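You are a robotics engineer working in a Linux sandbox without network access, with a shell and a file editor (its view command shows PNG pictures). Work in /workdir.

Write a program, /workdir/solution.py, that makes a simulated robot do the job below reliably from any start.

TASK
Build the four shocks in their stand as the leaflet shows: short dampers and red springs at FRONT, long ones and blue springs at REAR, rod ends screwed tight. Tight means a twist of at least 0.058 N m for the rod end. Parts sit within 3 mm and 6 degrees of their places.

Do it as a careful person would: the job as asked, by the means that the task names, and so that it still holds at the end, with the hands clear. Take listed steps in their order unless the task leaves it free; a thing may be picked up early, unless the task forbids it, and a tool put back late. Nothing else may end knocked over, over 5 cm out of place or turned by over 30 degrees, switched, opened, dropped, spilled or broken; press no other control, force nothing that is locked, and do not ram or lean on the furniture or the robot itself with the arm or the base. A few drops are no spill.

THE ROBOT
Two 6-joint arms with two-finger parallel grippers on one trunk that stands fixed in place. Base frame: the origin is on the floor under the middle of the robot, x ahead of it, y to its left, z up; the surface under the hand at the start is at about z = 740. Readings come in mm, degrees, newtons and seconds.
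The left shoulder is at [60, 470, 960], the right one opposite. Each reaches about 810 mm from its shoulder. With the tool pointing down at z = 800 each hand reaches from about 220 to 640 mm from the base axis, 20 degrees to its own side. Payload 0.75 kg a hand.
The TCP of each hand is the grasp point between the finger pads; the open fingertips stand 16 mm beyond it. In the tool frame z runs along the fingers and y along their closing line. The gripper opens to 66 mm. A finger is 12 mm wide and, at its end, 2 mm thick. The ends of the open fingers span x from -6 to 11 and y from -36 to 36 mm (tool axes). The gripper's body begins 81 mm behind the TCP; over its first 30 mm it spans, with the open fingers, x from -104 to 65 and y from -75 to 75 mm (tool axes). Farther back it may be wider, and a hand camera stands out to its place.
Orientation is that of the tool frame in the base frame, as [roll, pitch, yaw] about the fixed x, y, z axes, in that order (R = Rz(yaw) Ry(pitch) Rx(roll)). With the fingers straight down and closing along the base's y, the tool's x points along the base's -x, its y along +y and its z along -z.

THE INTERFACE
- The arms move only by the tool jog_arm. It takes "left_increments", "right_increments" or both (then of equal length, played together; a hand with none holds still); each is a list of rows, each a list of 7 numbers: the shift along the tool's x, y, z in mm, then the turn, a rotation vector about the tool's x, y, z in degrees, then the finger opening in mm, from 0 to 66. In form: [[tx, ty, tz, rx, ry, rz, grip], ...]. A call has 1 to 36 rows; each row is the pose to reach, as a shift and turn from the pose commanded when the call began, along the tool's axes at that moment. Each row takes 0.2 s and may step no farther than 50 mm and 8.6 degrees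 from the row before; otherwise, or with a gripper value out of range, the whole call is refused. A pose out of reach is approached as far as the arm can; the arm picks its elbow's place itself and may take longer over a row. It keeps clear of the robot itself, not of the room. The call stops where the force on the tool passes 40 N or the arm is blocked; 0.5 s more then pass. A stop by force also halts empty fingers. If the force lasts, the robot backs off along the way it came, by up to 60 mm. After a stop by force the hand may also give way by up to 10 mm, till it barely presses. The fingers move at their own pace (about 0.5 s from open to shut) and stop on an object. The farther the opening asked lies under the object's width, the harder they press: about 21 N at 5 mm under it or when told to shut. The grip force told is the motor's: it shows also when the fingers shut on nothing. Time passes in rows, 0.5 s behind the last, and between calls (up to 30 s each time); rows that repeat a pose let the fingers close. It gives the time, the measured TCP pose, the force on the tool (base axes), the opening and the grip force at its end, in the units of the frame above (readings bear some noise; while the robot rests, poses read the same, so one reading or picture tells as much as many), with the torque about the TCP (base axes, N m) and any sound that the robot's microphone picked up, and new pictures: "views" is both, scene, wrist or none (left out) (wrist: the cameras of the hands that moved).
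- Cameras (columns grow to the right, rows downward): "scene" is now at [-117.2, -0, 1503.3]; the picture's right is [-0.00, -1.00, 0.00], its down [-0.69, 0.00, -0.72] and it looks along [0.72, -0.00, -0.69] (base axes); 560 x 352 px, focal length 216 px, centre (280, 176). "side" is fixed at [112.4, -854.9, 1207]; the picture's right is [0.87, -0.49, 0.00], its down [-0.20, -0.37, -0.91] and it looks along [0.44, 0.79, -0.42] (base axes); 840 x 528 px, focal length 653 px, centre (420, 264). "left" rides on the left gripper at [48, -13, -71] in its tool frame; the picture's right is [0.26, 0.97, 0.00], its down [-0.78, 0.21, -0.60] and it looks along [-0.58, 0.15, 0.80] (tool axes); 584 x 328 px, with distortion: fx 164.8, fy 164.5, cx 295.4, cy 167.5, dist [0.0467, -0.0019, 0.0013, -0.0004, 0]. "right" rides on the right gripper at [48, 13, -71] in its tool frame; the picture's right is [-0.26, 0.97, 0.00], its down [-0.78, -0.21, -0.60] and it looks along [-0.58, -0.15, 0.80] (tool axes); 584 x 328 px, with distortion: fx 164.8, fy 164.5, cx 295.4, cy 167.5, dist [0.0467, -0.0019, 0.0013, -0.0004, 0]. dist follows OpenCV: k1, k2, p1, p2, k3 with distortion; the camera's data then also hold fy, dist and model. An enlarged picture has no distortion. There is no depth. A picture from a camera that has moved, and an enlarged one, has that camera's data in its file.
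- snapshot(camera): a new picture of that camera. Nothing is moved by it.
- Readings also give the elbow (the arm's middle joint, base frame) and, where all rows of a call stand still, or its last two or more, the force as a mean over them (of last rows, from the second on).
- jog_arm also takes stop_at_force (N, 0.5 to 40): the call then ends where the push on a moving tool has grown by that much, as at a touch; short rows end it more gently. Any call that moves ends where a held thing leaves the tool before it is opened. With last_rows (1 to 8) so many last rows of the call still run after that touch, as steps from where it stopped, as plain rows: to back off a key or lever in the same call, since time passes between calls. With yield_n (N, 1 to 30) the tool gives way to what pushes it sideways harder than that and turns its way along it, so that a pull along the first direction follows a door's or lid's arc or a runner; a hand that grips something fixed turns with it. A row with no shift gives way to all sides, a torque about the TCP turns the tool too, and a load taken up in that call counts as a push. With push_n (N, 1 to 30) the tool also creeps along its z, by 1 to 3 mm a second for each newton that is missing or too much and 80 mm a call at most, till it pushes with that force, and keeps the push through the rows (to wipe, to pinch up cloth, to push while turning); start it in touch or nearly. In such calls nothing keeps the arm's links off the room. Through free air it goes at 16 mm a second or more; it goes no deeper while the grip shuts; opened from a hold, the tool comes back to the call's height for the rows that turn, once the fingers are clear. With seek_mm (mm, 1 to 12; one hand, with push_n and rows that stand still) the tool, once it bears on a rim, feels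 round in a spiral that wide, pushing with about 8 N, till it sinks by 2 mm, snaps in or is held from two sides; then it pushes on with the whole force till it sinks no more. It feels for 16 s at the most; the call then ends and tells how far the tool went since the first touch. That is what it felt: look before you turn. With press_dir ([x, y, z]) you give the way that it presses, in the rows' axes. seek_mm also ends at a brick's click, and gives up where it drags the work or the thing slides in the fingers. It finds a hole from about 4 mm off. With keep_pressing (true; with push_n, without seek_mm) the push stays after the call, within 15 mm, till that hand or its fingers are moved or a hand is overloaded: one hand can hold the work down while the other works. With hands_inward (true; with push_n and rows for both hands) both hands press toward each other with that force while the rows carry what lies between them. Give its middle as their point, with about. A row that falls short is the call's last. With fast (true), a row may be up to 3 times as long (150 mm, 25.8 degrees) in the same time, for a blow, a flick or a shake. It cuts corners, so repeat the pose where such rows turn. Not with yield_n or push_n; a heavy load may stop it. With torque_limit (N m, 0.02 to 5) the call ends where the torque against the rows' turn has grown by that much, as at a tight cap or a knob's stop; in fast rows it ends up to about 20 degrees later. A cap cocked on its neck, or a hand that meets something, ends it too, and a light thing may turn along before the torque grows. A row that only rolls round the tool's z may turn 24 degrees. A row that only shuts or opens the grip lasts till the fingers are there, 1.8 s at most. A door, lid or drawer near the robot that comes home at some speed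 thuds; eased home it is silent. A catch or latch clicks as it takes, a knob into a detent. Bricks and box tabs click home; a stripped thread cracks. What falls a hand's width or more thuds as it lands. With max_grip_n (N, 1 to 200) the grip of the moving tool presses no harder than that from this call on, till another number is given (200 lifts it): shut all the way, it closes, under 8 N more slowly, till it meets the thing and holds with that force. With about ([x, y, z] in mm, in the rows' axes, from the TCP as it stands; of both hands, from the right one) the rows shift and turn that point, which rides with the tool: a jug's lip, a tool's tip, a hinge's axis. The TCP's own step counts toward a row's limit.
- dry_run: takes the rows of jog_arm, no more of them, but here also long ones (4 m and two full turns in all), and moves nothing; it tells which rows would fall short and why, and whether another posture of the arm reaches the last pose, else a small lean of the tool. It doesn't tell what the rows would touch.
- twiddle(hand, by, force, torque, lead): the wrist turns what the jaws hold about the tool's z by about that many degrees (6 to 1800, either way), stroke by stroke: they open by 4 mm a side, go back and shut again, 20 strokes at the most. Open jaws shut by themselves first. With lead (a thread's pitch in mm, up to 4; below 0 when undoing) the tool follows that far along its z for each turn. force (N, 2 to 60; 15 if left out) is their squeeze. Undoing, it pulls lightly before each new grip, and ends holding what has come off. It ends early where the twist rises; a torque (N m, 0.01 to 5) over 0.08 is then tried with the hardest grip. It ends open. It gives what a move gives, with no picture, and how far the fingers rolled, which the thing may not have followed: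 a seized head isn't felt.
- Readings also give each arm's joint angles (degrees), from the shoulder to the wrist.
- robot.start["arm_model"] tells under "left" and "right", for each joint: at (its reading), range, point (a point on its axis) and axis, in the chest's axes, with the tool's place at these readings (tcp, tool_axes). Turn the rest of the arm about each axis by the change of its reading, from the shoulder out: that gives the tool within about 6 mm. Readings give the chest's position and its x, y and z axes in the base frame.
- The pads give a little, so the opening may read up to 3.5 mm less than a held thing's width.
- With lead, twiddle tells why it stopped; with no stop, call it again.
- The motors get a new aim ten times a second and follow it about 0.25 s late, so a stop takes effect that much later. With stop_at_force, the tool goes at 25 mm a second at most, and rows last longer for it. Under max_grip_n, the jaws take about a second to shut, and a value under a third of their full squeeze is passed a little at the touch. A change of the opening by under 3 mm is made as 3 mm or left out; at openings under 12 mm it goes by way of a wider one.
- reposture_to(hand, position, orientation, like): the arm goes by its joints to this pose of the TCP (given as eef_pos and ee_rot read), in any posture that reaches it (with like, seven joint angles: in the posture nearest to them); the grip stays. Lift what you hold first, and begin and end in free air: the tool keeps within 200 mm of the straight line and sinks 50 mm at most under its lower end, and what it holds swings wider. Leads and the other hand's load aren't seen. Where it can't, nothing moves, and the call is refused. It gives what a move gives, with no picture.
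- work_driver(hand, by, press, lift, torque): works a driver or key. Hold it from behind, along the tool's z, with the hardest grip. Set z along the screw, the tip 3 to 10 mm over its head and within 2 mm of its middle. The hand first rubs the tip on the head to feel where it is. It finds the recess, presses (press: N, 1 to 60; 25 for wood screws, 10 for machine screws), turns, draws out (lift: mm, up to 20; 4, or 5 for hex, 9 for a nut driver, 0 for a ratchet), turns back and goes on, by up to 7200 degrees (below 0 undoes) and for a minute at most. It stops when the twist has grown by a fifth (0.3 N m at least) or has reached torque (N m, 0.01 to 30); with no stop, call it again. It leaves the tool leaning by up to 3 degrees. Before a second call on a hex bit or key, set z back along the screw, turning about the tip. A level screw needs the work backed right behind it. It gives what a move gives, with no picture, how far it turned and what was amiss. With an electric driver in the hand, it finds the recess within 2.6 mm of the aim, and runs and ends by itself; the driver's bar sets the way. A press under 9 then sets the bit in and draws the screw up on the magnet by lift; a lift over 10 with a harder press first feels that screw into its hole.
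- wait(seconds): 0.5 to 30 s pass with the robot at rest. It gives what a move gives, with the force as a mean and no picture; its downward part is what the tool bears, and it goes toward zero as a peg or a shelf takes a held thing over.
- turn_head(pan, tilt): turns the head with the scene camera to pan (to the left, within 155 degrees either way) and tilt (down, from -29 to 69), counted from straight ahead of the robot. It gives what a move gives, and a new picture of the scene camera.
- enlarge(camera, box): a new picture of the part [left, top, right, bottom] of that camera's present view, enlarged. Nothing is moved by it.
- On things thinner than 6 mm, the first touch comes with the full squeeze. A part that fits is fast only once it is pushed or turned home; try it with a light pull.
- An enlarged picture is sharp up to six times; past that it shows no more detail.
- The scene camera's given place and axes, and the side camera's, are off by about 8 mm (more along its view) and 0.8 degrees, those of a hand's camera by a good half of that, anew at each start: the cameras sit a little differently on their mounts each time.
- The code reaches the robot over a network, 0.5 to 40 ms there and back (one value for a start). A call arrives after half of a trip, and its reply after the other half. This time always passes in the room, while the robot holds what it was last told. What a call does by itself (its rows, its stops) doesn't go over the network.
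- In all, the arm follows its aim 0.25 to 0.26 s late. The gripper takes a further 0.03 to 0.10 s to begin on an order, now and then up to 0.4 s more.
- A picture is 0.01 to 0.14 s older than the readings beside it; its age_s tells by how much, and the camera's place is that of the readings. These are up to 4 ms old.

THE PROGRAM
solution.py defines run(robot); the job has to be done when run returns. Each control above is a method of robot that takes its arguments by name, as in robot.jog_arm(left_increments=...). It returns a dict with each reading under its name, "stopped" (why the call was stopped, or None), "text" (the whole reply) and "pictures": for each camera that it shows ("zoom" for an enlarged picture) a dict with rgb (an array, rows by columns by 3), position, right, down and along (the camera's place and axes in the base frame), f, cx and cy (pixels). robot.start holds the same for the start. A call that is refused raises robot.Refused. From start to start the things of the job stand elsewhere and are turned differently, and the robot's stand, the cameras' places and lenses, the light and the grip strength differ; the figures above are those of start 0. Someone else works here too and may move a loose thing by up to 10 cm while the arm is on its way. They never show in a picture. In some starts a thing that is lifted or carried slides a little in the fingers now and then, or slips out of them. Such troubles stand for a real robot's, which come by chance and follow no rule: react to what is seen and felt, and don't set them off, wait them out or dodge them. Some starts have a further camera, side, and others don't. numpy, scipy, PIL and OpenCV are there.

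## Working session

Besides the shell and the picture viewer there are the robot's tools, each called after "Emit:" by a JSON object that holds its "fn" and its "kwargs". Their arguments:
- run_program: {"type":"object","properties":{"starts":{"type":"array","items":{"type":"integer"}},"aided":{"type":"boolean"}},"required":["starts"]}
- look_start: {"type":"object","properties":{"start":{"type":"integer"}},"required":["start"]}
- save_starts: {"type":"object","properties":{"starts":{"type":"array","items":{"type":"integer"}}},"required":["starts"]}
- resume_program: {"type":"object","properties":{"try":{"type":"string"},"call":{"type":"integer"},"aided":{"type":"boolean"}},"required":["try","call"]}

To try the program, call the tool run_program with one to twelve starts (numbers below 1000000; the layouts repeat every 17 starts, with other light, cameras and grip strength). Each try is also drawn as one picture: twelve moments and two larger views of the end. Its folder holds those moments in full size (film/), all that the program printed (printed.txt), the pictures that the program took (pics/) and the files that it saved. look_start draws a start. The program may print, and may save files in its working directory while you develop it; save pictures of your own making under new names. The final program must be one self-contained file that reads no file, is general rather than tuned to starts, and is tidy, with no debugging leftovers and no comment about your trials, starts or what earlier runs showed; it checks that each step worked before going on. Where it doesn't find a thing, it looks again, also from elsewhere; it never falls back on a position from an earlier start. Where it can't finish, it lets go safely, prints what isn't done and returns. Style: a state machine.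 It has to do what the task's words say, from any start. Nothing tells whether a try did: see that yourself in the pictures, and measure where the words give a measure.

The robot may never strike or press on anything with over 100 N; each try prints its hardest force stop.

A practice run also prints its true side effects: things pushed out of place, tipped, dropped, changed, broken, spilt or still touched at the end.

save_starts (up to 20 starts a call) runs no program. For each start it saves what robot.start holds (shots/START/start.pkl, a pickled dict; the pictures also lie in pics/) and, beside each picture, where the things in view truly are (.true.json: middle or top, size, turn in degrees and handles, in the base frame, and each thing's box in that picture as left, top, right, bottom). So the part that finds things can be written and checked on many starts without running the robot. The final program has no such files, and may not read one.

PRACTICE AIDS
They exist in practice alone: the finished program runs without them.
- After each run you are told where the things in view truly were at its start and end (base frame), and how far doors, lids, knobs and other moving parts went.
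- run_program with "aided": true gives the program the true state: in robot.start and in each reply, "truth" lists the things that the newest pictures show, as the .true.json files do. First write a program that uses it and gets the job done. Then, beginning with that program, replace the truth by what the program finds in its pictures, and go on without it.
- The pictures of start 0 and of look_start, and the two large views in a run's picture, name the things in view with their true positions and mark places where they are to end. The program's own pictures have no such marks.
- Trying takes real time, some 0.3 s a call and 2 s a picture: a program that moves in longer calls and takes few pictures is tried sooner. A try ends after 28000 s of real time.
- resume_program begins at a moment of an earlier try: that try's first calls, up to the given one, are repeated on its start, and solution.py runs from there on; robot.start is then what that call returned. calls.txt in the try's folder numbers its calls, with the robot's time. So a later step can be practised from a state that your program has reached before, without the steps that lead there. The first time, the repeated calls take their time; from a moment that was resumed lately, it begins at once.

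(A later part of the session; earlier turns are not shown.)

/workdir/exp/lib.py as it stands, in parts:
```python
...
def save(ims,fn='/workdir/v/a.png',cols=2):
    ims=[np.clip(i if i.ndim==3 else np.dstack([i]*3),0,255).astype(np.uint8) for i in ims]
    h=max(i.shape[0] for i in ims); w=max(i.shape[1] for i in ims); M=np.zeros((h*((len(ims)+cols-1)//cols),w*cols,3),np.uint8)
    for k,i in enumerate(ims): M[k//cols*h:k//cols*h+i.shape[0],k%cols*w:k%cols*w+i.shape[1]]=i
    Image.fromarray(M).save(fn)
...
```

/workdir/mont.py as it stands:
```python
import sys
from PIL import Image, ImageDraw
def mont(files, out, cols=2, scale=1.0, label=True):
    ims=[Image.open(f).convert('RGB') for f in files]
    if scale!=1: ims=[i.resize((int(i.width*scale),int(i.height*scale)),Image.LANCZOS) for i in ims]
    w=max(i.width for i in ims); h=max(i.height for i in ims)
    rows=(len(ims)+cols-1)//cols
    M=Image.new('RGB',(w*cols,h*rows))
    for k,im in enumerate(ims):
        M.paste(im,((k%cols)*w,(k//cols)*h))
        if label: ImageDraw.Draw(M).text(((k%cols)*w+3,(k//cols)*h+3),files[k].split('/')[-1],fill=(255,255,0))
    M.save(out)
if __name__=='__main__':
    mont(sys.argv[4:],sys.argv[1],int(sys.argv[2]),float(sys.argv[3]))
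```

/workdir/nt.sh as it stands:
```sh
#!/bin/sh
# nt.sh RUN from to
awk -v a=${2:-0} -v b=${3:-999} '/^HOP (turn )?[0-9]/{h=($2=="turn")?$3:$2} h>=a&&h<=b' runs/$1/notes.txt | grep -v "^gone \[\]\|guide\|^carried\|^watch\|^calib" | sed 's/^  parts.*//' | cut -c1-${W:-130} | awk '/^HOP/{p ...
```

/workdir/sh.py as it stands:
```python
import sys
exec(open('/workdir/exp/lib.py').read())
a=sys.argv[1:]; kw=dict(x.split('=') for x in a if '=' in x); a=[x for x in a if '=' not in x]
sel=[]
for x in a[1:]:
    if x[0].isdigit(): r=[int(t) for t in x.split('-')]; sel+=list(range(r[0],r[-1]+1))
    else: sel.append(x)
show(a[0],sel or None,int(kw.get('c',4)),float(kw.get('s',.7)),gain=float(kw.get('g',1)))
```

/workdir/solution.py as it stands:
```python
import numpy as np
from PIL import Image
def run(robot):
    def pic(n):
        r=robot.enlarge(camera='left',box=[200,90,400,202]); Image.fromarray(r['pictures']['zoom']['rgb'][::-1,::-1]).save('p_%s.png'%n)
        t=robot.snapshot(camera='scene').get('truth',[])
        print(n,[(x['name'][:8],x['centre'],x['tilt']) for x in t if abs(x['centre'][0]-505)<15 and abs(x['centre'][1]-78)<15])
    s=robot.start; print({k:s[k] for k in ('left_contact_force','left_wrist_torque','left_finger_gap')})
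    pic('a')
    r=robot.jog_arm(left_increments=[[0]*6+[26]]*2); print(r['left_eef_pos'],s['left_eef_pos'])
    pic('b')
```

```bash
cd /workdir; W=200 ./nt.sh 055_start50 19 20 | cut -c1-700; W=100 ./nt.sh 055_start50 26 26; echo; W=150 ./nt.sh 055_start53 0 99 | cut -c1-420; grep -h "^first" runs/05[15]*/notes.txt | tr '\n' ' '
```

```text
HOP 19 e(354,-69) L -60/25>8/25#0 c1 @1418; sight 0.95 1.0 (0.7,0.4,-0.2) (0,0,-1.3); reach 0.88; grip 12.7; gauge 0.91 1.0 (-0.5,-0.6,0.4) (-0.6,-0.9,4.8); wide -1.0; depth 0.16 15:(0.1,-0.5,2.1)(4.4,0,-0.2); first (0.4,-1.7,1.2) 12.7; TROUBLE screw the rod end is not between the fingers; 
HOP turn 20 e(505,84) L 97/25>8/25#0 c1 @1464; seated 0.09 0.11 (-0.3,4.2,3.9) 1.5; seated 0.11 0.10 (-0.3,4.1,4.9) 1.5; seated 0.11 0.14 (24.9,-3.0,-1.5) 11.2; search 6 []; 

HOP 26 e(420,-70) L -30/30>0/30#1 c6 @2031; sight 0.95 0.99 (-0.7,-1.5,-0.5) (0,0,0.1); reach 0.77; grip 12.7; gauge 0.87 0.95 (-0.2,-0.4,-0.4) (-2.2,0.6,0.3); wide 0.10; depth 2.5 18:(0.6,1.2,1.9)(2.0,2.0,-2.5); first (-0.1,-1.6,-0.9) 12.7; screwed 24 2 ;    -4>-90 e1.6 g7.1/7.1 t1 | -4>-90 e1.6 g12.7/12.7 t2 | -4>-90 e1.1 g7.1/6.8 t-4 | -4>-90 e0.6 g12.; seated 0.90 0.93 (-0.2,-0.7,0.1) 1.1; 

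search 6 []; 
HOP 1 c(573,73) L -8/30>-53/30(420,-70) c15 @148; sight 0.96 0.99 (0.1,0.1,-0.2) (0,0,0.1); reach 0.73; grip 23.5; gauge 0.78 0.98 (-0.9,-0.9,0.2) (-0.1,0.3,0); wide 0.12; depth 0.21 14:(-0.3,-0.4,2.3)(1.3,-0.5,-0.2); check 0.96 0.93 (2.1,-2.8,-0.2) (-0.1,-0.6,0); 
HOP 2 e_(628,-131) RP12 45/30>142/30(416,-214)_ c57 @192; sight 0.98 1.0 (0.9,0.6,-1.1) (0,0,3.7); reach 1.0; grip 24.8; wide 1.2; laid 1.2; search 2 []; 
HOP 3 D(585,160) L 0/40>-7/40#2 c3 @257; sight 0.85 0.84 (0.7,0.3,-0.2) (0,0.0,0); reach 0.75; grip 18.0; gauge 0.98 0.98 (-0.7,-0.5,1.3) (0.1,-0.4,11.8); gauge 0.98 0.96 (0.6,0.1,-0.3) (0.2,-0.5,-4.4); wide 1.0; depth 14.8 39:(0.7,-0.8,2.4)(0.9,-0.1,-14.8); check 0.86 0.85 (0,-0.4,-0.4) (0,0.2,0); 
HOP 4 D(573,255) L 0/60>-7/60#3 c9 @315; sight 0.89 0.85 (0.8,0.2,-0.1) (0,0,0); reach 0.63; grip 18.4; gauge 0.98 0.99 (0.3,-0.9,1.3) (0.2,-0.3,7.5); gauge 0.98 0.99 (-0.1,-0.4,0.1) (-0.1,-0.1,-2.5); wide 1.3; depth 14.8 22:(-0.1,0.7,1.8)(1.6,0.2,-14.8); check 0.88 0.86 (0,-0.2,0) (-0.1,0,0); 
HOP 5 d(579,207) L -30/20>-37/20#0 c2 @373; sight 0.74 0.70 (0.3,0.2,-0.2) (0,0.0,0); reach 0.33; grip 18.4; gauge 0.77 0.98 (-1.2,-0.7,0.7) (-0.1,0.1,-8.6); gauge 0.80 0.96 (-0.2,0,0.2) (0.1,0.4,-2.4); wide 0.33; depth 14.3 21:(-0.6,-0.3,1.2)(1.1,0.1,-14.3); check 0.91 0.81 (0,-0.3,-0.5) (-0.5,1.2,0); 
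HOP 6 d(566,303) L 0/25>-7/25#1 c2 @428; sight 0.75 0.78 (0.6,0.2,-0.1) (0,0,0); reach 0.42; grip 18.4; gauge 0.94 1.0 (-0.3,-1.3,-0.2) (-0.1,0,1.6); wide 0.41; depth 14.6 22:(0.1,-1.1,2.2)(1.2,-0.2,-14.6); check 0.88 0.85 (-0.1,-0.5,-0.4) (-0.2,2.0,0); 
HOP 7 s(529,420) L -8/15>-37/15#0 c2 @479; sight 0.98 0.97 (-1.2,-0.4,-0.2) (0,0,0); reach 0.88; grip 23.8; gauge 0.92 0.94 (-0.6,-2.0,1.5) (-0.6,0.9,-0.1); wide -0.00; depth 37.1 22:(0.7,-0.4,2.0)(-0.9,-0.6,-22.9); check 0.86 0.83 (0.5,0.1,-1.7) (0,0.6,0); 
HOP 8 s(384,177) L 0/25>-15/25#1 c2 @531; sight 1.00 1.0 (0.4,0,0.0) (0,0,0); reach 0.85; grip 24.1; gauge 0.96 0.97 (-0.5,-1.8,2.3) (-0.8,-0.3,0); wide 0.01; depth 36.6 22:(0.5,-0.3,1.6)(0.5,-0.8,-23.0); check 0.20 0.12 (0.4,-3.5,4.9) (0.1,-0.2,0); SOUND 582 heard: thud ['travel', 'swing', 'glide', 'send']; gone ['short damper']; STOPPED 615 stopped in row 1 (left hand): the held thing left the tool; the commanded p
first (1.7,0.7,-0.6) 12.5 first (-0.2,0.1,-1.1) 12.5 first (1.0,0.5,-0.8) 12.5 first (-0.0,-0.6,-0.8) 12.5 first (-1.4,-1.4,-0.0) 12.4 first (1.4,-0.6,-0.8) 12.4 first (2.3,-0.4,-0.8) 12.4 first (1.4,-0.2,-0.4) 12.4 first (0.5,-1.2,-1.2) 12.7 first (1.0,-2.0,-0.6) 12.4 first (-0.5,0.3,-1.7) 12.4 first (1.7,-1.2,-0.5) 12.5 first (0.5,-1.1,-1.0) 12.5 first (-0.1,-0.7,0.4) 12.5 first (1.9,-0.9,-0.8) 12.5 first (2.7,0.1,-0.5) 12.6 first (0.8,0.5,-0.8) 12.6 first (-0.5,-1.2,-0.1) 12.6 first (-0.8,-2.0,-0.2) 12.6 first (1.9,-0.5,-0.3) 12.4 first (-1.0,-2.2,-0.7) 12.4 first (-0.1,-1.1,0.0) 12.7 first (1.1,-1.5,-0.1) 12.4 first (0.4,0.2,-0.6) 12.7 first (-0.8,0.3,-1.0) 12.7 first (0.4,-1.5,-1.1) 12.7 first (0.1,-0.7,-0.7) 12.7 first (-1.4,-2.2,-1.2) 12.4 first (1.0,-1.0,-0.4) 12.4 first (-0.0,-0.1,-0.8) 12.4 first (-1.3,-1.5,2.1) 12.4 first (0.9,-0.4,-1.0) 12.7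 first (1.3,1.0,-1.4) 12.7 first (0.4,-1.7,1.2) 12.7 first (0.5,-1.9,-1.3) 12.7 first (-0.1,-1.6,-0.9) 12.7 first (1.1,-0.3,-0.0) 12.5 first (0.9,-0.8,-0.3) 12.5 first (-15.8,-15.1,-0.4) 13.0 first (-0.3,-2.3,-0.3) 12.5 first (1.3,-0.4,-0.5) 12.6 first (0.6,-1.2,-1.3) 12.6 first (-0.6,-1.5,-1.1) 12.6 first (0.3,-2.1,-1.4) 12.6 first (0.1,0.4,-0.2) 12.5 first (0.9,-0.2,-1.4) 12.5 first (0.6,-0.2,-0.1) 12.5 first (0.2,-0.2,-0.7) 12.5 first (0.7,-0.4,-0.8) 12.8 first (-1.4,-3.4,-0.6) 12.8 first (-1.8,-1.9,0.9) 12.5 first (-1.5,-1.2,-0.2) 12.8 first (1.0,-1.2,-0.2) 12.6 first (-0.4,-1.6,-0.1) 12.6 first (-1.1,-2.6,0.4) 12.6 first (-0.2,-1.9,-0.4) 12.6 
```

```bash
cd /workdir; grep -h -B1 "^first" runs/0{37,51,55}*/notes.txt | grep -v "^--" | paste - - | sed 's/depth //; s/ [0-9]*:/ /; s/first//' | awk '{print $1,$2,$3}' | sort -n | awk '{printf "%s; ", $0}' | cut -c1-2600; echo; W=300 ./nt.sh 055_start53 8 99 | cut -c300-1500; cat runs/055_start53/printed.txt | cut -c1-600
```

```text
-0.17 (-0.3,-2.1,0.3)(1.0,-0.9,0.2) (0.9,-0.4,-1.2); 0.16 (0.1,-0.5,2.1)(4.4,0.0,-0.2) (0.4,-1.7,1.2); 0.93 (-0.4,-1.3,-0.6)(1.2,0.1,-0.9) (1.8,-0.3,-0.1); 1.1 (-0.1,-0.8,2.3)(2.3,-0.4,-1.1) (-0.5,-1.2,-0.1); 1.1 (-0.4,0.2,2.5)(2.5,0.9,-1.1) (-1.3,-1.5,2.1); 1.1 (0.3,0.1,0.8)(1.8,0.6,-1.1) (2.9,0.1,-0.5); 1.2 (-0.2,-0.1,2.3)(0.6,-0.1,-1.2) (-15.8,-15.1,-0.4); 1.2 (-0.4,-0.5,2.3)(1.5,0.7,-1.2) (-0.8,-2.0,-0.2); 1.2 (0.3,-0.4,2.2)(1.2,0.7,-1.2) (1.1,-0.3,-0.0); 1.3 (-0.2,0.2,1.8)(2.1,0.7,-1.3) (0.4,0.0,0.4); 1.3 (0.2,-0.5,1.0)(2.2,-0.0,-1.3) (-1.1,-2.6,0.4); 1.3 (0.4,-0.4,1.8)(2.4,1.2,-1.3) (-1.5,-1.2,-0.2); 1.4 (-0.6,-0.1,1.9)(2.6,1.3,-1.4) (0.9,-0.8,-0.3); 1.4 (0.1,-0.0,2.3)(3.7,0.9,-1.4) (1.0,-1.2,-0.2); 1.4 (0.1,0.4,2.4)(2.8,1.4,-1.4) (-0.8,0.3,-1.0); 1.4 (0.2,-0.5,2.3)(2.9,-0.1,-1.4) (-1.4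,-1.4,-0.0); 1.5 (-0.0,-0.4,2.3)(1.2,0.4,-1.5) (1.0,-0.2,1.7); 1.5 (-0.0,0.4,2.1)(2.7,1.6,-1.5) (1.4,-0.2,-0.4); 1.5 (-0.2,0.2,1.8)(1.8,0.4,-1.5) (-0.1,-0.7,0.4); 1.6 (-0.4,-0.6,1.6)(2.4,0.9,-1.6) (1.3,1.0,-1.4); 1.6 (-0.6,-0.1,1.1)(2.7,0.7,-1.6) (1.9,-0.5,-0.3); 1.6 (0.1,-0.1,1.8)(2.1,0.3,-1.6) (-0.4,-1.6,-0.1); 1.6 (0.2,-0.5,1.0)(2.8,0.8,-1.6) (-1.8,-1.9,0.9); 1.6 (0.2,-0.5,2.0)(1.5,-0.1,-1.6) (1.3,0.3,-0.4); 1.7 (-0.6,0.7,0.8)(0.9,2.5,-1.7) (1.0,-0.8,-0.2); 1.7 (0.2,-0.3,1.3)(3.1,1.2,-1.7) (2.7,0.1,-0.5); 1.7 (0.3,0.0,1.8)(1.7,0.6,-1.7) (1.0,-0.5,-0.4); 1.7 (0.4,0.2,1.9)(1.5,1.3,-1.7) (-0.3,-2.3,-0.3); 1.7 (0.7,-0.3,1.6)(2.4,0.8,-1.7) (0.7,-0.4,-0.8); 1.8 (-0.0,0.5,1.7)(2.0,1.4,-1.8) (-0.2,-1.9,-0.4); 1.8 (-0.2,-0.3,0.7)(2.9,0.5,-1.8) (1.7,-1.2,-0.5); 1.8 (-0.2,-0.3,1.6)(3.6,0.7,-1.8) (1.4,-0.6,-0.8); 1.8 (-0.4,-0.2,0.7)(0.8,0.0,-1.8) (-0.0,-0.1,-0.8); 1.8 (-1.2,-0.7,2.5)(0.8,-0.3,-1.8) (-1.0,-0.8,-0.7); 1.9 (-0.2,0.2,2.0)(2.4,1.1,-1.9) (-1.3,-2.5,-0.7); 1.9 (-0.6,0.4,0.7)(2.0,1.3,-1.9) (-1.0,-4.2,-0.4); 1.9 (-0.8,0.5,1.4)(3.8,1.3,-1.9) (0.8,-0.8,-0.7); 1.9 (-1.6,-0.4,2.0)(2.8,0.9,-1.9) (0.2,-0.0,-0.9); 1.9 (0.1,0.5,1.8)(2.4,0.6,-1.9) (1.1,-1.5,-0.1); 1.9 (0.4,-0.5,2.4)(0.5,-0.2,-1.9) (-0.1,-1.1,0.0); 1.9 (0.5,-0.3,1.9)(2.1,1.1,-1.9) (-1.0,-2.2,-0.7); 1.9 (0.6,0.1,2.0)(3.3,-0.0,-1.9) (-0.6,-1.5,-1.1); 2.0 (-0.0,0.4,1.5)(3.7,1.1,-2.0) (1.1,-0.7,-0.7); 2.0 (-0.1,-0.2,2.3)(1.9,0.0,-2.0) (0.4,-1.8,-0.8); 2.0 (-0.3,0.1,0.1)(0.9,0.3,-2.0) (1.3,-0.4,-0.5); 2.0 (-0.4,0.0,2.3)(1.6,0.8,-2.0) (0.3,-0.5,-0.7); 2.0 (-0.5,-0.0,2.5)(4.2,1.2,-2.0) (0.5,-1.1,-1.0); 2.0 (0.2,-0.7,0.2)(2.7,0.7,-2.0) (0.6,-1.2,-1.3); 2.0 (0.2,-0.9,1.4)(0.3,0.5,-2.0) (0.1,0.4,-0.2); 2.0 (0.3,-0.4,0.3)(2.9,0.3,-2.0) (1.0,-1.0,-0.4); 2.0 (0.7,-0.2,2.0)(2.5,0.6,-2.0) (-1.4,-3.4,-0.6); 2.1 (-0.2,0.1,0.2)(


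, 'send']; gone ['short damper']; STOPPED 615 stopped in row 1 (left hand): the held thing left the tool; the commanded pose is now the measured one ['search', 'go_to', 'travel', 'swing', 'glide', 'send']; TROUBLE search the right arm was held up: stopped in row 1 (left hand): the held thing left the tool; the commanded pose is now the measured one; gone ['rod end']; search 10 [('short damper', 1)]; search 10 [('short damper', 1)]; search 10 [('short damper', 1)]; 
Not done: shock 1 from the front lacks its cup, rod end.
Not done: shock 2 from the front lacks its damper, spring, cup, rod end.
Not done: shock 3 from the front lacks its spring, cup, rod end.
Not done: shock 4 from the front lacks its spring, cup, rod end.
hops 11 calls 1134 1435 s cpu 156 ['search the right arm was held up: stopped in row 1 (left hand): the held thing lef'] ["SOUND 582 heard: thud ['travel', 'swing', 'glide', 'send']", 'STOPPED 615 stopped in row 1 (left hand): the held thing left the tool; the commanded pose is now the measured'] []
```

```bash
cd /workdir; python3 sh.py 055_start53 h8_held h8_down h8_check c=3 s=.8
```

```text
(no output)
```

View /workdir/v/a.png

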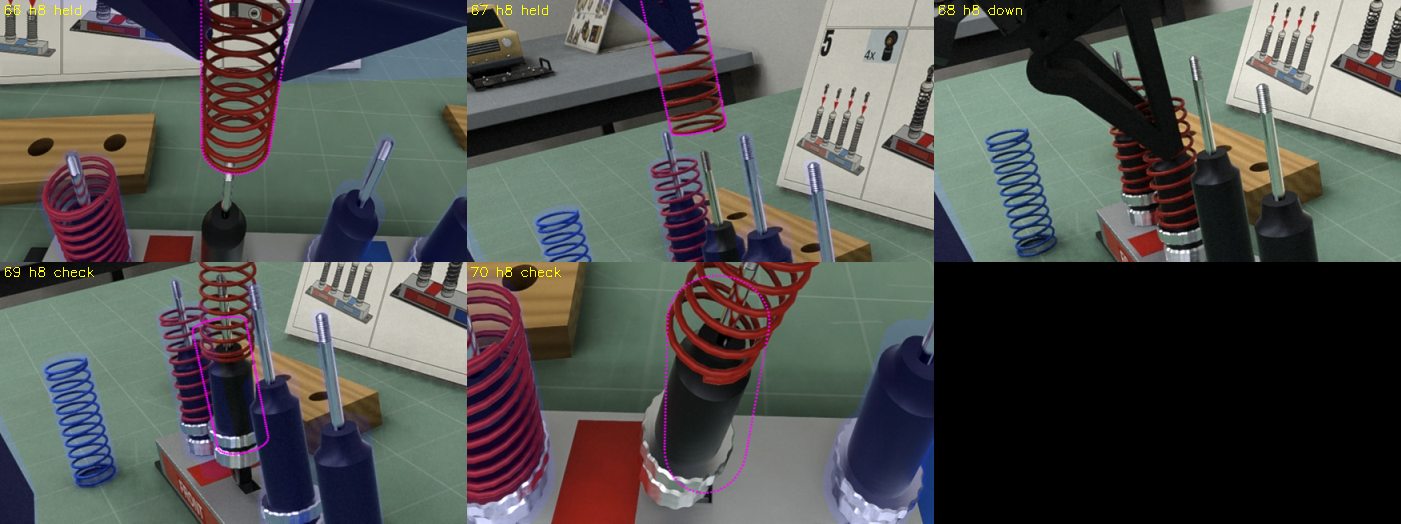

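```bash
cd /workdir; sed -n '566,590p' runs/055_start53/calls.txt | awk '{printf "%s %s %s | ", $1,$2,$4} END{print ""}'; ls runs/055_start53/pics | wc -l; ls runs/055_start53/pics | grep -v json | awk 'NR%40==0' | tr '\n' ' '; cat runs/055_start53/pics/$(ls runs/055_start53/pics | grep json | sed -n 200p)
```

```text
566 743.8 jog_arm | 567 744.7 jog_arm | 568 745.5 jog_arm | 569 746.5 jog_arm | 570 747.3 jog_arm | 571 749.0 jog_arm | 572 749.2 snapshot | 573 749.5 enlarge | 574 750.5 jog_arm | 575 751.8 jog_arm | 576 753.9 jog_arm | 577 754.1 snapshot | 578 754.4 enlarge | 579 754.6 snapshot | 580 755.0 enlarge | 581 760.9 jog_arm | 582 766.4 jog_arm | 583 766.6 snapshot | 584 766.8 enlarge | 585 767.1 enlarge | 586 767.4 enlarge | 587 767.7 enlarge | 588 768.1 enlarge | 589 768.4 enlarge | 590 768.6 enlarge | 
1552
076_zoom.png 1021_zoom.png 1060_zoom.png 109_zoom.png 113_zoom.png 1178_zoom.png 155_zoom.png 267_zoom.png 352_zoom.png 482_right.png 632_zoom.png 679_zoom.png 721_zoom.png 764_zoom.png 808_zoom.png 853_zoom.png 896_zoom.png 938_zoom.png 983_zoom.png {"position": [218.0, -160.0, 1181.1], "right": [0.2571, 0.9663, -0.0133], "down": [0.6645, -0.1667, 0.7285], "along": [0.7016, -0.1961, -0.685], "f": 702.6, "cx": -511.4, "cy": 246.8, "age_s": 0.018}
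```

```bash
cd /workdir; ls runs/055_start53/pics | grep png | sort -n | awk -F_ '$1>=628 && $1<=665' | grep -v zoom | tr '\n' ' '; ls runs/055_start53/pics | grep png | sort -n | grep -v zoom | awk -F_ '$1>=540 && $1<=628'| tr '\n' ' '; ls runs/055_start53/film
```

```text
628_right.png 644_left.png 562_right.png 567_right.png 569_left.png 573_right.png 574_left.png 577_left.png 588_left.png 590_right.png 617_right.png 622_right.png 624_left.png 628_right.png 00_0s.png
01_43s.png
02_70s.png
03_115s.png
04_213s.png
05_268s.png
06_371s.png
07_462s.png
08_636s.png
09_870s.png
10_964s.png
11_1110s.png
```

```bash
cd /workdir; P=runs/055_start53/pics; python3 mont.py v/a.png 2 1.2 $P/617_right.png $P/622_right.png $P/624_left.png $P/644_left.png
```

```text
(no output)
```

View /workdir/v/a.png

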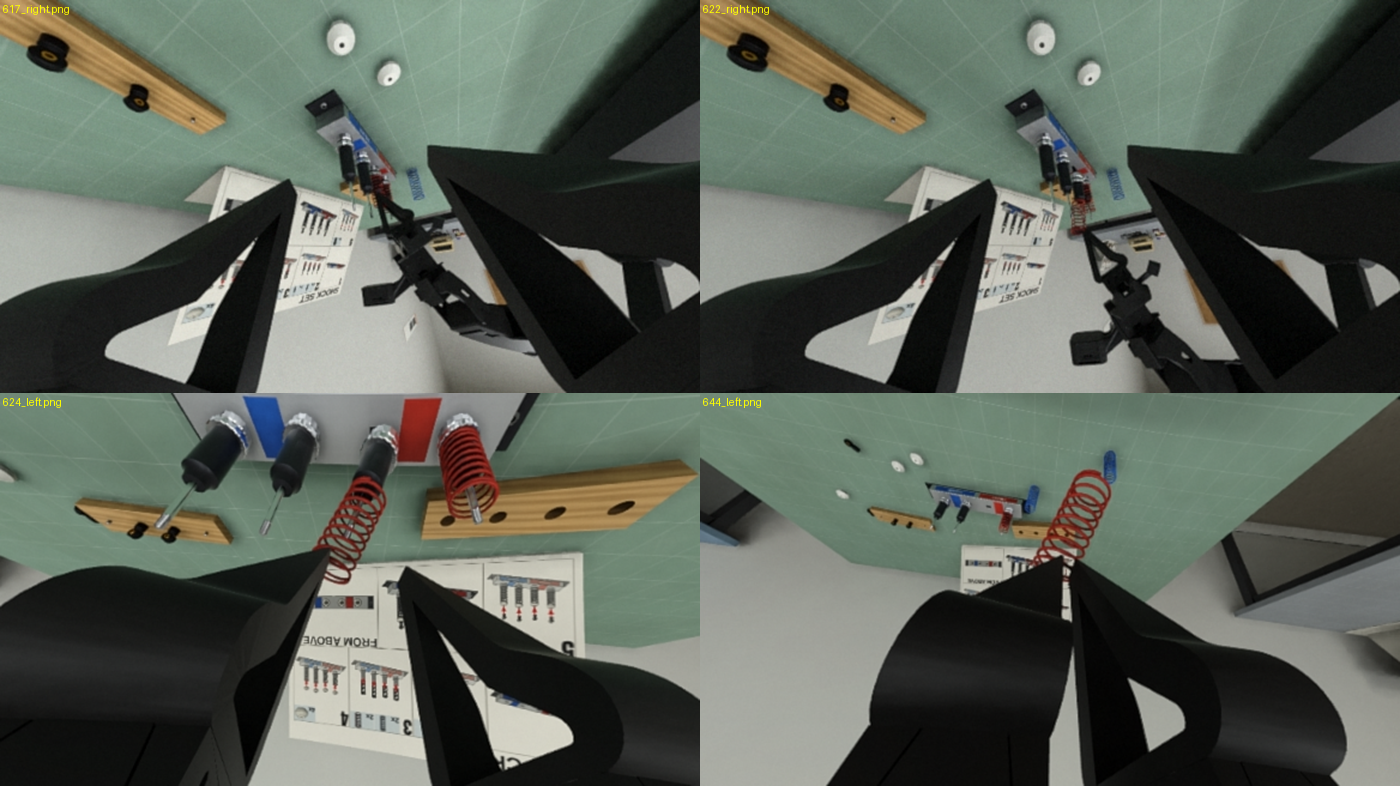

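```bash
cd /workdir; grep -A9 "^HOP 8" runs/055_start53/notes.txt | grep carried; grep -h -A4 "^HOP [0-9]* [sS](" runs/055_start*/notes.txt | grep carried | sort | uniq -c | tr '\n' ' '; cat > dev/peek.py <<'E'
import numpy as np
from PIL import Image
def run(robot):
    def pic(n,r):
        z=robot.enlarge(camera='left',box=[215,95,375,185]); Image.fromarray(z['pictures']['zoom']['rgb'][::-1,::-1]).save('p_%s.png'%n)
        t=robot.snapshot(camera='scene').get('truth',[])
        print(n,r['left_finger_gap'],r['left_eef_pos'],r['left_contact_force'],[(x['name'][:8],x['centre'],x['tilt']) for x in t if np.hypot(x['centre'][0]-505,x['centre'][1]-r['left_eef_pos'][1])<30])
    pic('a',robot.start)
    pic('b',robot.jog_arm(left_increments=[[0]*6+[36]]*2))
    pic('c',robot.jog_arm(left_increments=[[0]*6+[46]]*2))
    pic('d',robot.jog_arm(left_increments=[[0]*6+[56]]*2))
E
cp dev/peek.py solution.py
```

```text
carried 24.1
      2 carried 23.2       8 carried 23.4       6 carried 23.5       1 carried 23.6       4 carried 23.7       5 carried 23.8       3 carried 23.9       1 carried 24.0       1 carried 24.1 
```

Emit:
{"fn": "resume_program", "kwargs": {"try": "055_start53", "call": 574, "aided": true}}

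```text
start 53: the program ran to its end; ended at 754 s after 11 calls; force stops 0; side effects: none; picture: runs/058_start53/film.png
truly, at the start (base frame, mm): short damper middle [579.0, 208.0, 801.0], turned -92.0 degrees; red spring middle [384.0, 177.0, 769.0], turned -61.0 degrees; spring cup middle [573.0, 73.0, 747.0], turned 161.0 degrees; short damper middle [567.0, 303.0, 801.0], turned -85.0 degrees; red spring middle [529.0, 420.0, 769.0], turned 0.0 degrees; spring cup middle [566.0, -348.0, 747.0], turned 82.0 degrees; long damper middle [573.0, 255.0, 809.0], turned -78.0 degrees; blue spring middle [450.0, 200.0, 777.0], turned 44.0 degrees; spring cup middle [317.0, -309.0, 747.0], turned 107.0 degrees; long damper middle [585.0, 160.0, 809.0], turned -71.0 degrees; blue spring middle [351.0, 361.0, 777.0], turned 151.0 degrees; spring cup middle [449.0, -130.0, 747.0], turned -70.0 degrees; rod end middle [632.0, -136.0, 759.0], turned -139.0 degrees; rod end middle [627.0, -195.0, 766.0], turned -96.0 degrees; rod end middle [624.0, -236.0, 766.0], turned -86.0 degrees; rod end middle [619.0, -311.0, 747.0], turned 170.0 degrees
truly, at the end (base frame, mm): short damper middle [505.0, 134.0, 805.0], turned -88.0 degrees; red spring middle [505.0, 78.0, 814.0], turned -63.0 degrees; spring cup middle [422.0, -73.0, 747.0], turned 115.0 degrees; short damper middle [505.0, 78.0, 805.0], turned -90.0 degrees; red spring middle [505.0, 134.0, 814.0], turned -21.0 degrees; spring cup middle [566.0, -348.0, 747.0], turned 82.0 degrees; long damper middle [505.0, -34.0, 813.0], turned -91.0 degrees; blue spring middle [450.0, 200.0, 777.0], turned 44.0 degrees; spring cup middle [317.0, -309.0, 747.0], turned 107.0 degrees; long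 damper middle [505.0, 22.0, 813.0], turned -87.0 degrees; blue spring middle [351.0, 361.0, 777.0], turned 151.0 degrees; spring cup middle [449.0, -130.0, 747.0], turned -70.0 degrees; rod end middle [421.0, -211.0, 745.0], turned -46.0 degrees; rod end middle [628.0, -195.0, 766.0], turned -97.0 degrees; rod end middle [625.0, -237.0, 766.0], turned -87.0 degrees; rod end middle [619.0, -311.0, 747.0], turned 170.0 degrees
a 24.1 [504.0, 83.2, 837.9] [7.2, -6.5, 0.6] [('red spri', [505.0, 78.0, 815.0], 2), ('short da', [506.0, 77.0, 805.0], 0)]
b 36.0 [503.9, 83.2, 837.7] [7.2, -7.9, 0.4] [('red spri', [505.0, 80.0, 814.0], 2), ('short da', [505.0, 78.0, 805.0], 1)]
c 46.2 [503.6, 84.2, 837.7] [-0.2, 0.7, -0.6] [('red spri', [505.0, 79.0, 814.0], 0), ('short da', [505.0, 78.0, 805.0], 0)]
d 56.1 [503.6, 84.0, 837.9] [0.2, 1.0, -0.7] [('red spri', [505.0, 78.0, 814.0], 0), ('short da', [505.0, 78.0, 805.0], 0)]
```

```bash
cd /workdir; python3 mont.py v/a.png 4 0.7 runs/058_start53/p_?.png
```

```text
(no output)
```

View /workdir/v/a.png

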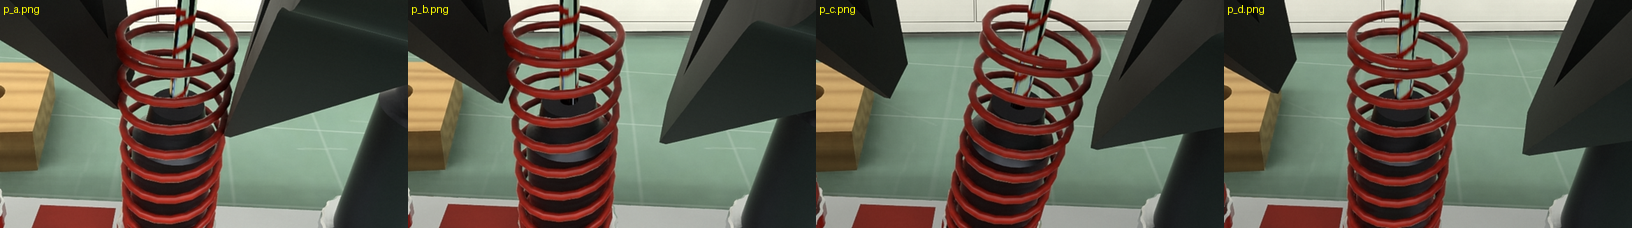

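```bash
cd /workdir; for s in 40 56; do h=$(awk '/^HOP [0-9]/{h=$2} /TROUBLE pick/{print h; exit}' runs/055_start$s/notes.txt); W=120 ./nt.sh 055_start$s $((h-1)) $((h+1)) | cut -c1-420; done; grep -h -A12 "^HOP [0-9]* c.*#" runs/055_start*/notes.txt | grep "^check" | awk '{print $2,$4}' | tr '\n' ' '
```

```text
HOP 10 S(556,187) L -105/60>-22/60#3 c11 @642; sight 0.94 0.93 (0.3,1.5,-0.1) (0,0,0); reach 0.37; grip 23.5; NEAR 61.7 ['run', 'run', 'place', 'watch']; gauge 0.80 0.77 (2.5,-1.9,0.8) (-1.5,-1.0,0); wide -0.13; depth 49.6 22:(-0.2,-0.1,0.8)(0.4,0.6,-22.4); check 0.98 0.99 (0.2,1.2,-1.2) (0,-0.1,0); 
HOP 11 c(561,-222) R 9/25>38/25#3 c2 @695; sight 0.18 0.60 (-9.9,5.5,-0.6) (0.1,-130.0,-0.1); TROUBLE pick the cup is not where it was; search 6 []; 
HOP 12 c(445,43) R 35/30>38/30#2 c2 @805; sight 0.94 1.00 (-0.3,0.1,-0.2) (0,0,-0.3); reach 0.87; grip 23.7; gauge 0.74 0.93 (0.8,0.4,-0.7) (0,-0.2,0); wide -1.2; depth 13.0 18:(0.5,0,2.5)(0.1,0.2,-13.0); check 0.79 0.92 (-0.1,0.9,-0.3) (0,-0.4,0); 

HOP 8 S(471,393) L -135/35>-15/35#3 c3 @502; sight 0.94 0.91 (0.6,0.6,-0.3) (0,0,0); reach 0.26; grip 23.4; gauge 0.85 0.89 (1.3,0.2,-1.8) (-0.7,-2.0,0); wide -0.89; depth 48.1 23:(0.3,0.1,1.7)(1.3,0.2,-22.1); check 0.92 0.90 (-0.5,0.1,-1.3) (-0.1,-0.1,0); 
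HOP 9 c(409,54) L -52/20>-38/20#2 c2 @557; sight 0.19 0.21 (-4.3,-6.6,3.8) (-64.9,-62.4,0); TROUBLE pick the cup is not where it was; search 2 []; 
HOP 10 c(404,119) R 59/35>30/35#3 c2 @597; sight 0.96 0.97 (-0.1,-0.2,-0.1) (0,0.0,-0.5); reach 0.53; grip 23.7; gauge 0.79 0.88 (0.5,-0.1,-0.2) (-0.5,0.6,0); wide -0.21; depth 13.7 19:(-0.4,-0.4,0.4)(0.3,0.2,-13.7); check 0.79 0.91 (0.6,-0.1,-0.3) (-0.4,-0.1,0); 
0.79 (-0.1,0.9,-0.3) 0.75 (0.8,0.4,-0.6) 0.76 (0.4,0.7,-0.0) 0.76 (1.1,0.1,-0.4) 0.76 (0.4,-0.6,-0.5) 0.71 (0.3,-0.0,-0.2) 0.78 (-0.1,0.6,-0.3) 0.65 (0.0,-0.1,-0.5) 0.78 (-0.5,-0.4,-0.0) 0.81 (0.6,-0.3,0.3) 0.84 (-0.1,-0.3,-0.1) 0.82 (-0.7,0.5,0.0) 0.73 (-1.0,-0.7,0.1) 0.78 (-0.7,-0.2,-0.0) 0.77 (0.0,-0.3,-0.0) 0.76 (-0.2,-0.3,-0.1) 0.79 (0.6,-0.1,-0.3) 0.78 (-0.0,0.2,-0.4) 0.80 (0.6,-0.8,-0.1) 0.77 (0.4,-0.5,0.0) 0.78 (0.0,-0.6,-0.2) 0.80 (-0.4,-0.6,-0.3) 0.67 (0.4,0.8,-0.0) 0.75 (0.0,-0.6,0.2) 0.74 (-0.5,-0.6,0.1) 0.79 (-0.4,0.0,-0.2) 0.74 (-0.2,0.6,-0.0) 0.78 (0.1,-0.2,-0.0) 
```

```bash
cd /workdir; grep -l "left the tool\|left the fingers\|does not show between" runs/*/notes.txt | tr '\n' ' '; echo; grep -h "^TROUBLE" runs/0{36,37,51,55}*/notes.txt | cut -c1-70 | sort | uniq -c | sort -rn | head -20; ls -d runs/0{36,37,51,55}* | wc -l; sed -n 135,244p src/b_view.py | grep -n "blocked\|colour(\|rgb\|smooth"; grep -n "blocked\|\.colour(\|smooth()" src/[c-g]*.py | cut -c1-170
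```

```text
runs/035_start0/notes.txt runs/035_start4/notes.txt runs/035_start9/notes.txt runs/036_start0/notes.txt runs/037_start3/notes.txt runs/037_start6/notes.txt runs/046_start7/notes.txt runs/050_start7/notes.txt runs/055_start53/notes.txt 
     24 TROUBLE recover 66.1 is not a number from 0 to 66
     18 TROUBLE place the right arm was held up: it fell short
     13 TROUBLE place the cup does not go home
     11 TROUBLE place the rod end does not go home
      9 TROUBLE lay_down the right arm was held up: it fell short
      5 TROUBLE screw the rod end is not between the fingers
      3 TROUBLE pick the rod end is not where it was
      3 TROUBLE pick the cup is not where it was
      2 TROUBLE place the rod end does not show between the fingers
      2 TROUBLE pick the long damper is not where it was
      2 TROUBLE pick the left arm was held up: it fell short
      2 TROUBLE pick the fingers did not close on the rod end
      2 TROUBLE pick something is in the way of the rod end
      1 TROUBLE survey the right arm was held up: stopped in row 17 (right han
      1 TROUBLE survey the left arm was held up: it fell short
      1 TROUBLE search the right arm was held up: stopped in row 1 (left hand)
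      1 TROUBLE recover it found no way there; nothing moved
      1 TROUBLE place the rod end has slid too far in the fingers
      1 TROUBLE place the long damper does not go home
      1 TROUBLE place the cup has slid too far in the fingers
33
6:        smooth = cv2.GaussianBlur(view.rgb, (0, 0), 1.0)
7:        green = (norm(chroma(smooth) - chroma(mat)) < 0.13) & (smooth[..., 1] > 0.45 * mat[1])
10:        light = view.rgb.mean(2)
29:        smooth = cv2.GaussianBlur(self.lines, (0, 0), 1.0)
30:        dy, dx = np.gradient(smooth)
32:        strength = np.maximum(smooth, 0) * np.hypot(xx - yy, 2 * xy) / (xx + yy + 1e-12)
src/c_arm.py:213:        view.blocked[best < 2] = 1
src/d_sight.py:5:    colour = view.colour(shape.colour)
src/d_sight.py:50:        seen = view.inside(uv + step) * (1 - sample(view.blocked, uv + step)) * (1 - sample(view.blocked, uv - step))
src/d_sight.py:55:            across, along = (norm(np.log((sample(view.smooth(), uv + side) + 8) / (sample(view.smooth(), uv - side) + 8)))
src/d_sight.py:89:    seen = view.inside(band[:, near]).all(1) & (sample(view.blocked, band[:, near]).max(1) < 0.5)
src/d_sight.py:96:    usable = view.inside(band, 2) * (1 - sample(view.blocked, band))
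src/e_bench.py:12:        layers.append(np.where(view.inside(uv) & (sample(view.blocked, uv) < 0.5), sample(picture(view), uv), np.nan))
src/e_bench.py:18:    return (chart(views, CELLS + height * Z, lambda view: view.colour(colour)) > 0.5).any(0)
src/e_bench.py:38:        ground = chart([view], points, lambda view: np.maximum(view.colour("mat"), view.colour("wood")))
src/e_bench.py:114:        layers = chart(views, CELLS, lambda view: view.colour("mat"))
src/e_bench.py:157:        blurred = {id(view): cv2.blur(view.colour(sort.shape.colour), (5, 5)) for view in views}
```

```bash
cd /workdir; grep -h -B3 "left the tool\|left the fingers" runs/03[567]*/notes.txt | grep -v "guide\|^gone\|^  parts" | cut -c1-150 | head -24; sed -n 135,160p src/b_view.py; sed -n 60,90p exp/lib.py
```

```text
HOP 36 e_(354,279) L -25/-40>-30/55(290,-140) c29 @2830
sight 0.98 0.99 (-0.0,0.5,-0.8) (0.0,-0.0,-0.6)
grip 0.88 13.7
STOPPED 2839 stopped in row 8 (left hand): the held thing left the tool; the commanded pose is now the measured one ['carry', 'travel', 'rise', 'move'
SOUND 2839 heard: thud ['rise', 'move', 'glide', 'send']
TROUBLE carry the left arm was held up: stopped in row 8 (left hand): the held thing left the tool; the commanded pose is now the measured one
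    """Finds a camera's pose over the mat from the mat's grid lines."""

    def __init__(self, view):
        self.view = view
        mat = view.mat
        smooth = cv2.GaussianBlur(view.rgb, (0, 0), 1.0)
        green = (norm(chroma(smooth) - chroma(mat)) < 0.13) & (smooth[..., 1] > 0.45 * mat[1])
        green = cv2.morphologyEx(green.astype(np.uint8), cv2.MORPH_CLOSE, np.ones((3, 3)))
        self.mat = cv2.erode(green, np.ones((5, 5)), borderValue=0).astype(np.float32)
        light = view.rgb.mean(2)
        around = cv2.medianBlur(np.clip(np.round(light), 0, 255).astype(np.uint8), 11).astype(np.float32)
        self.lines = np.clip(np.log((light + 4) / (around + 4)), -0.08, 0.15) * self.mat

    def locate(self, doubt):
        """Refines the view's pose, which is good to doubt degrees; returns its standard errors or None."""
        view = self.view
        p, R = view.p, view.R
        for span in ([0.0, 3.0] if doubt <= 1 else [doubt]):
            for view.p, view.R in (self.guesses(span) if span else [(p, R)]):
                errors = self.refine()
                view.p = np.r_[p[:2] + wrap(view.p[:2] - p[:2], GRID), view.p[2]]
                if errors is not None and norm(rotvec(view.R @ R.T)) < 1.5 + 1.5 * span:
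                    return errors
            view.p, view.R = p, R
        return None

    C=dict(black=(255,0,255),white=(255,255,255),red=(255,0,0),blue=(0,80,255),wood=(200,150,0),mat=(0,70,0))
    return sum(v.colour(k)[...,None]*np.array(c) for k,c in C.items())
def things(n): return json.load(open('/workdir/shots/%d/pics/000_scene.true.json'%(n%17)))['things']
def compare(B,n):
    out=[]; left=list(B.loose)
    for t in things(n):
        c=np.array(t['centre'])-[0,0,740]; nm=t['name'].replace('spring cup','cup'); cand=[p for p in left if str(p)==nm]
        p=min(cand,key=lambda p:norm(p.at(p.height/2)-c),default=None)
        if p is None or norm(p.at(p.height/2)-c)>15: out.append('MISSING %s %s'%(nm,c)); continue
        left.remove(p); tilt=angle(p.R[:,2],Z); e=p.at(p.height/2)-c
        if abs(e[2])>2.5 or abs(tilt-t['tilt'])>6.5 or norm(e)>9: out.append('%s %s err %s tilt %.0f/%d'%(nm,c,e.round(),tilt,t['tilt']))
        elif nm=='rod end' and tilt<10 and abs(wrap(atan2(p.R[1,0],p.R[0,0])-t['yaw']-90,180))>12: out.append('yaw %s %.0f'%(c,wrap(atan2(p.R[1,0],p.R[0,0])-t['yaw']-90,180)))
    return out+['EXTRA %s %s'%(p,p.p.round()) for p in left]
def wides(n):
    o=pickle.load(open(sorted(glob.glob('/workdir/runs/*_start%d/pano.pkl'%n))[-1],'rb')); return [undump(o[s,k,'w']) for k in (0,1,2) for s in('left','right')]
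def load(run,h):
    r=Count(FakeRobot()); DEV['robot']=r; j=restore(glob.glob('/workdir/runs/%s*/ck%d.pkl'%(run,h))[0],r); DEV['job']=j; return j
def pics(run,name):
    P=pickle.load(open(glob.glob('/workdir/runs/%s*/log.pkl'%run)[0],'rb'))[0]
    return [(undump(v[0]),*v[2]) for k,v in P.items() if name.replace('_',' ') in k+' ']
```

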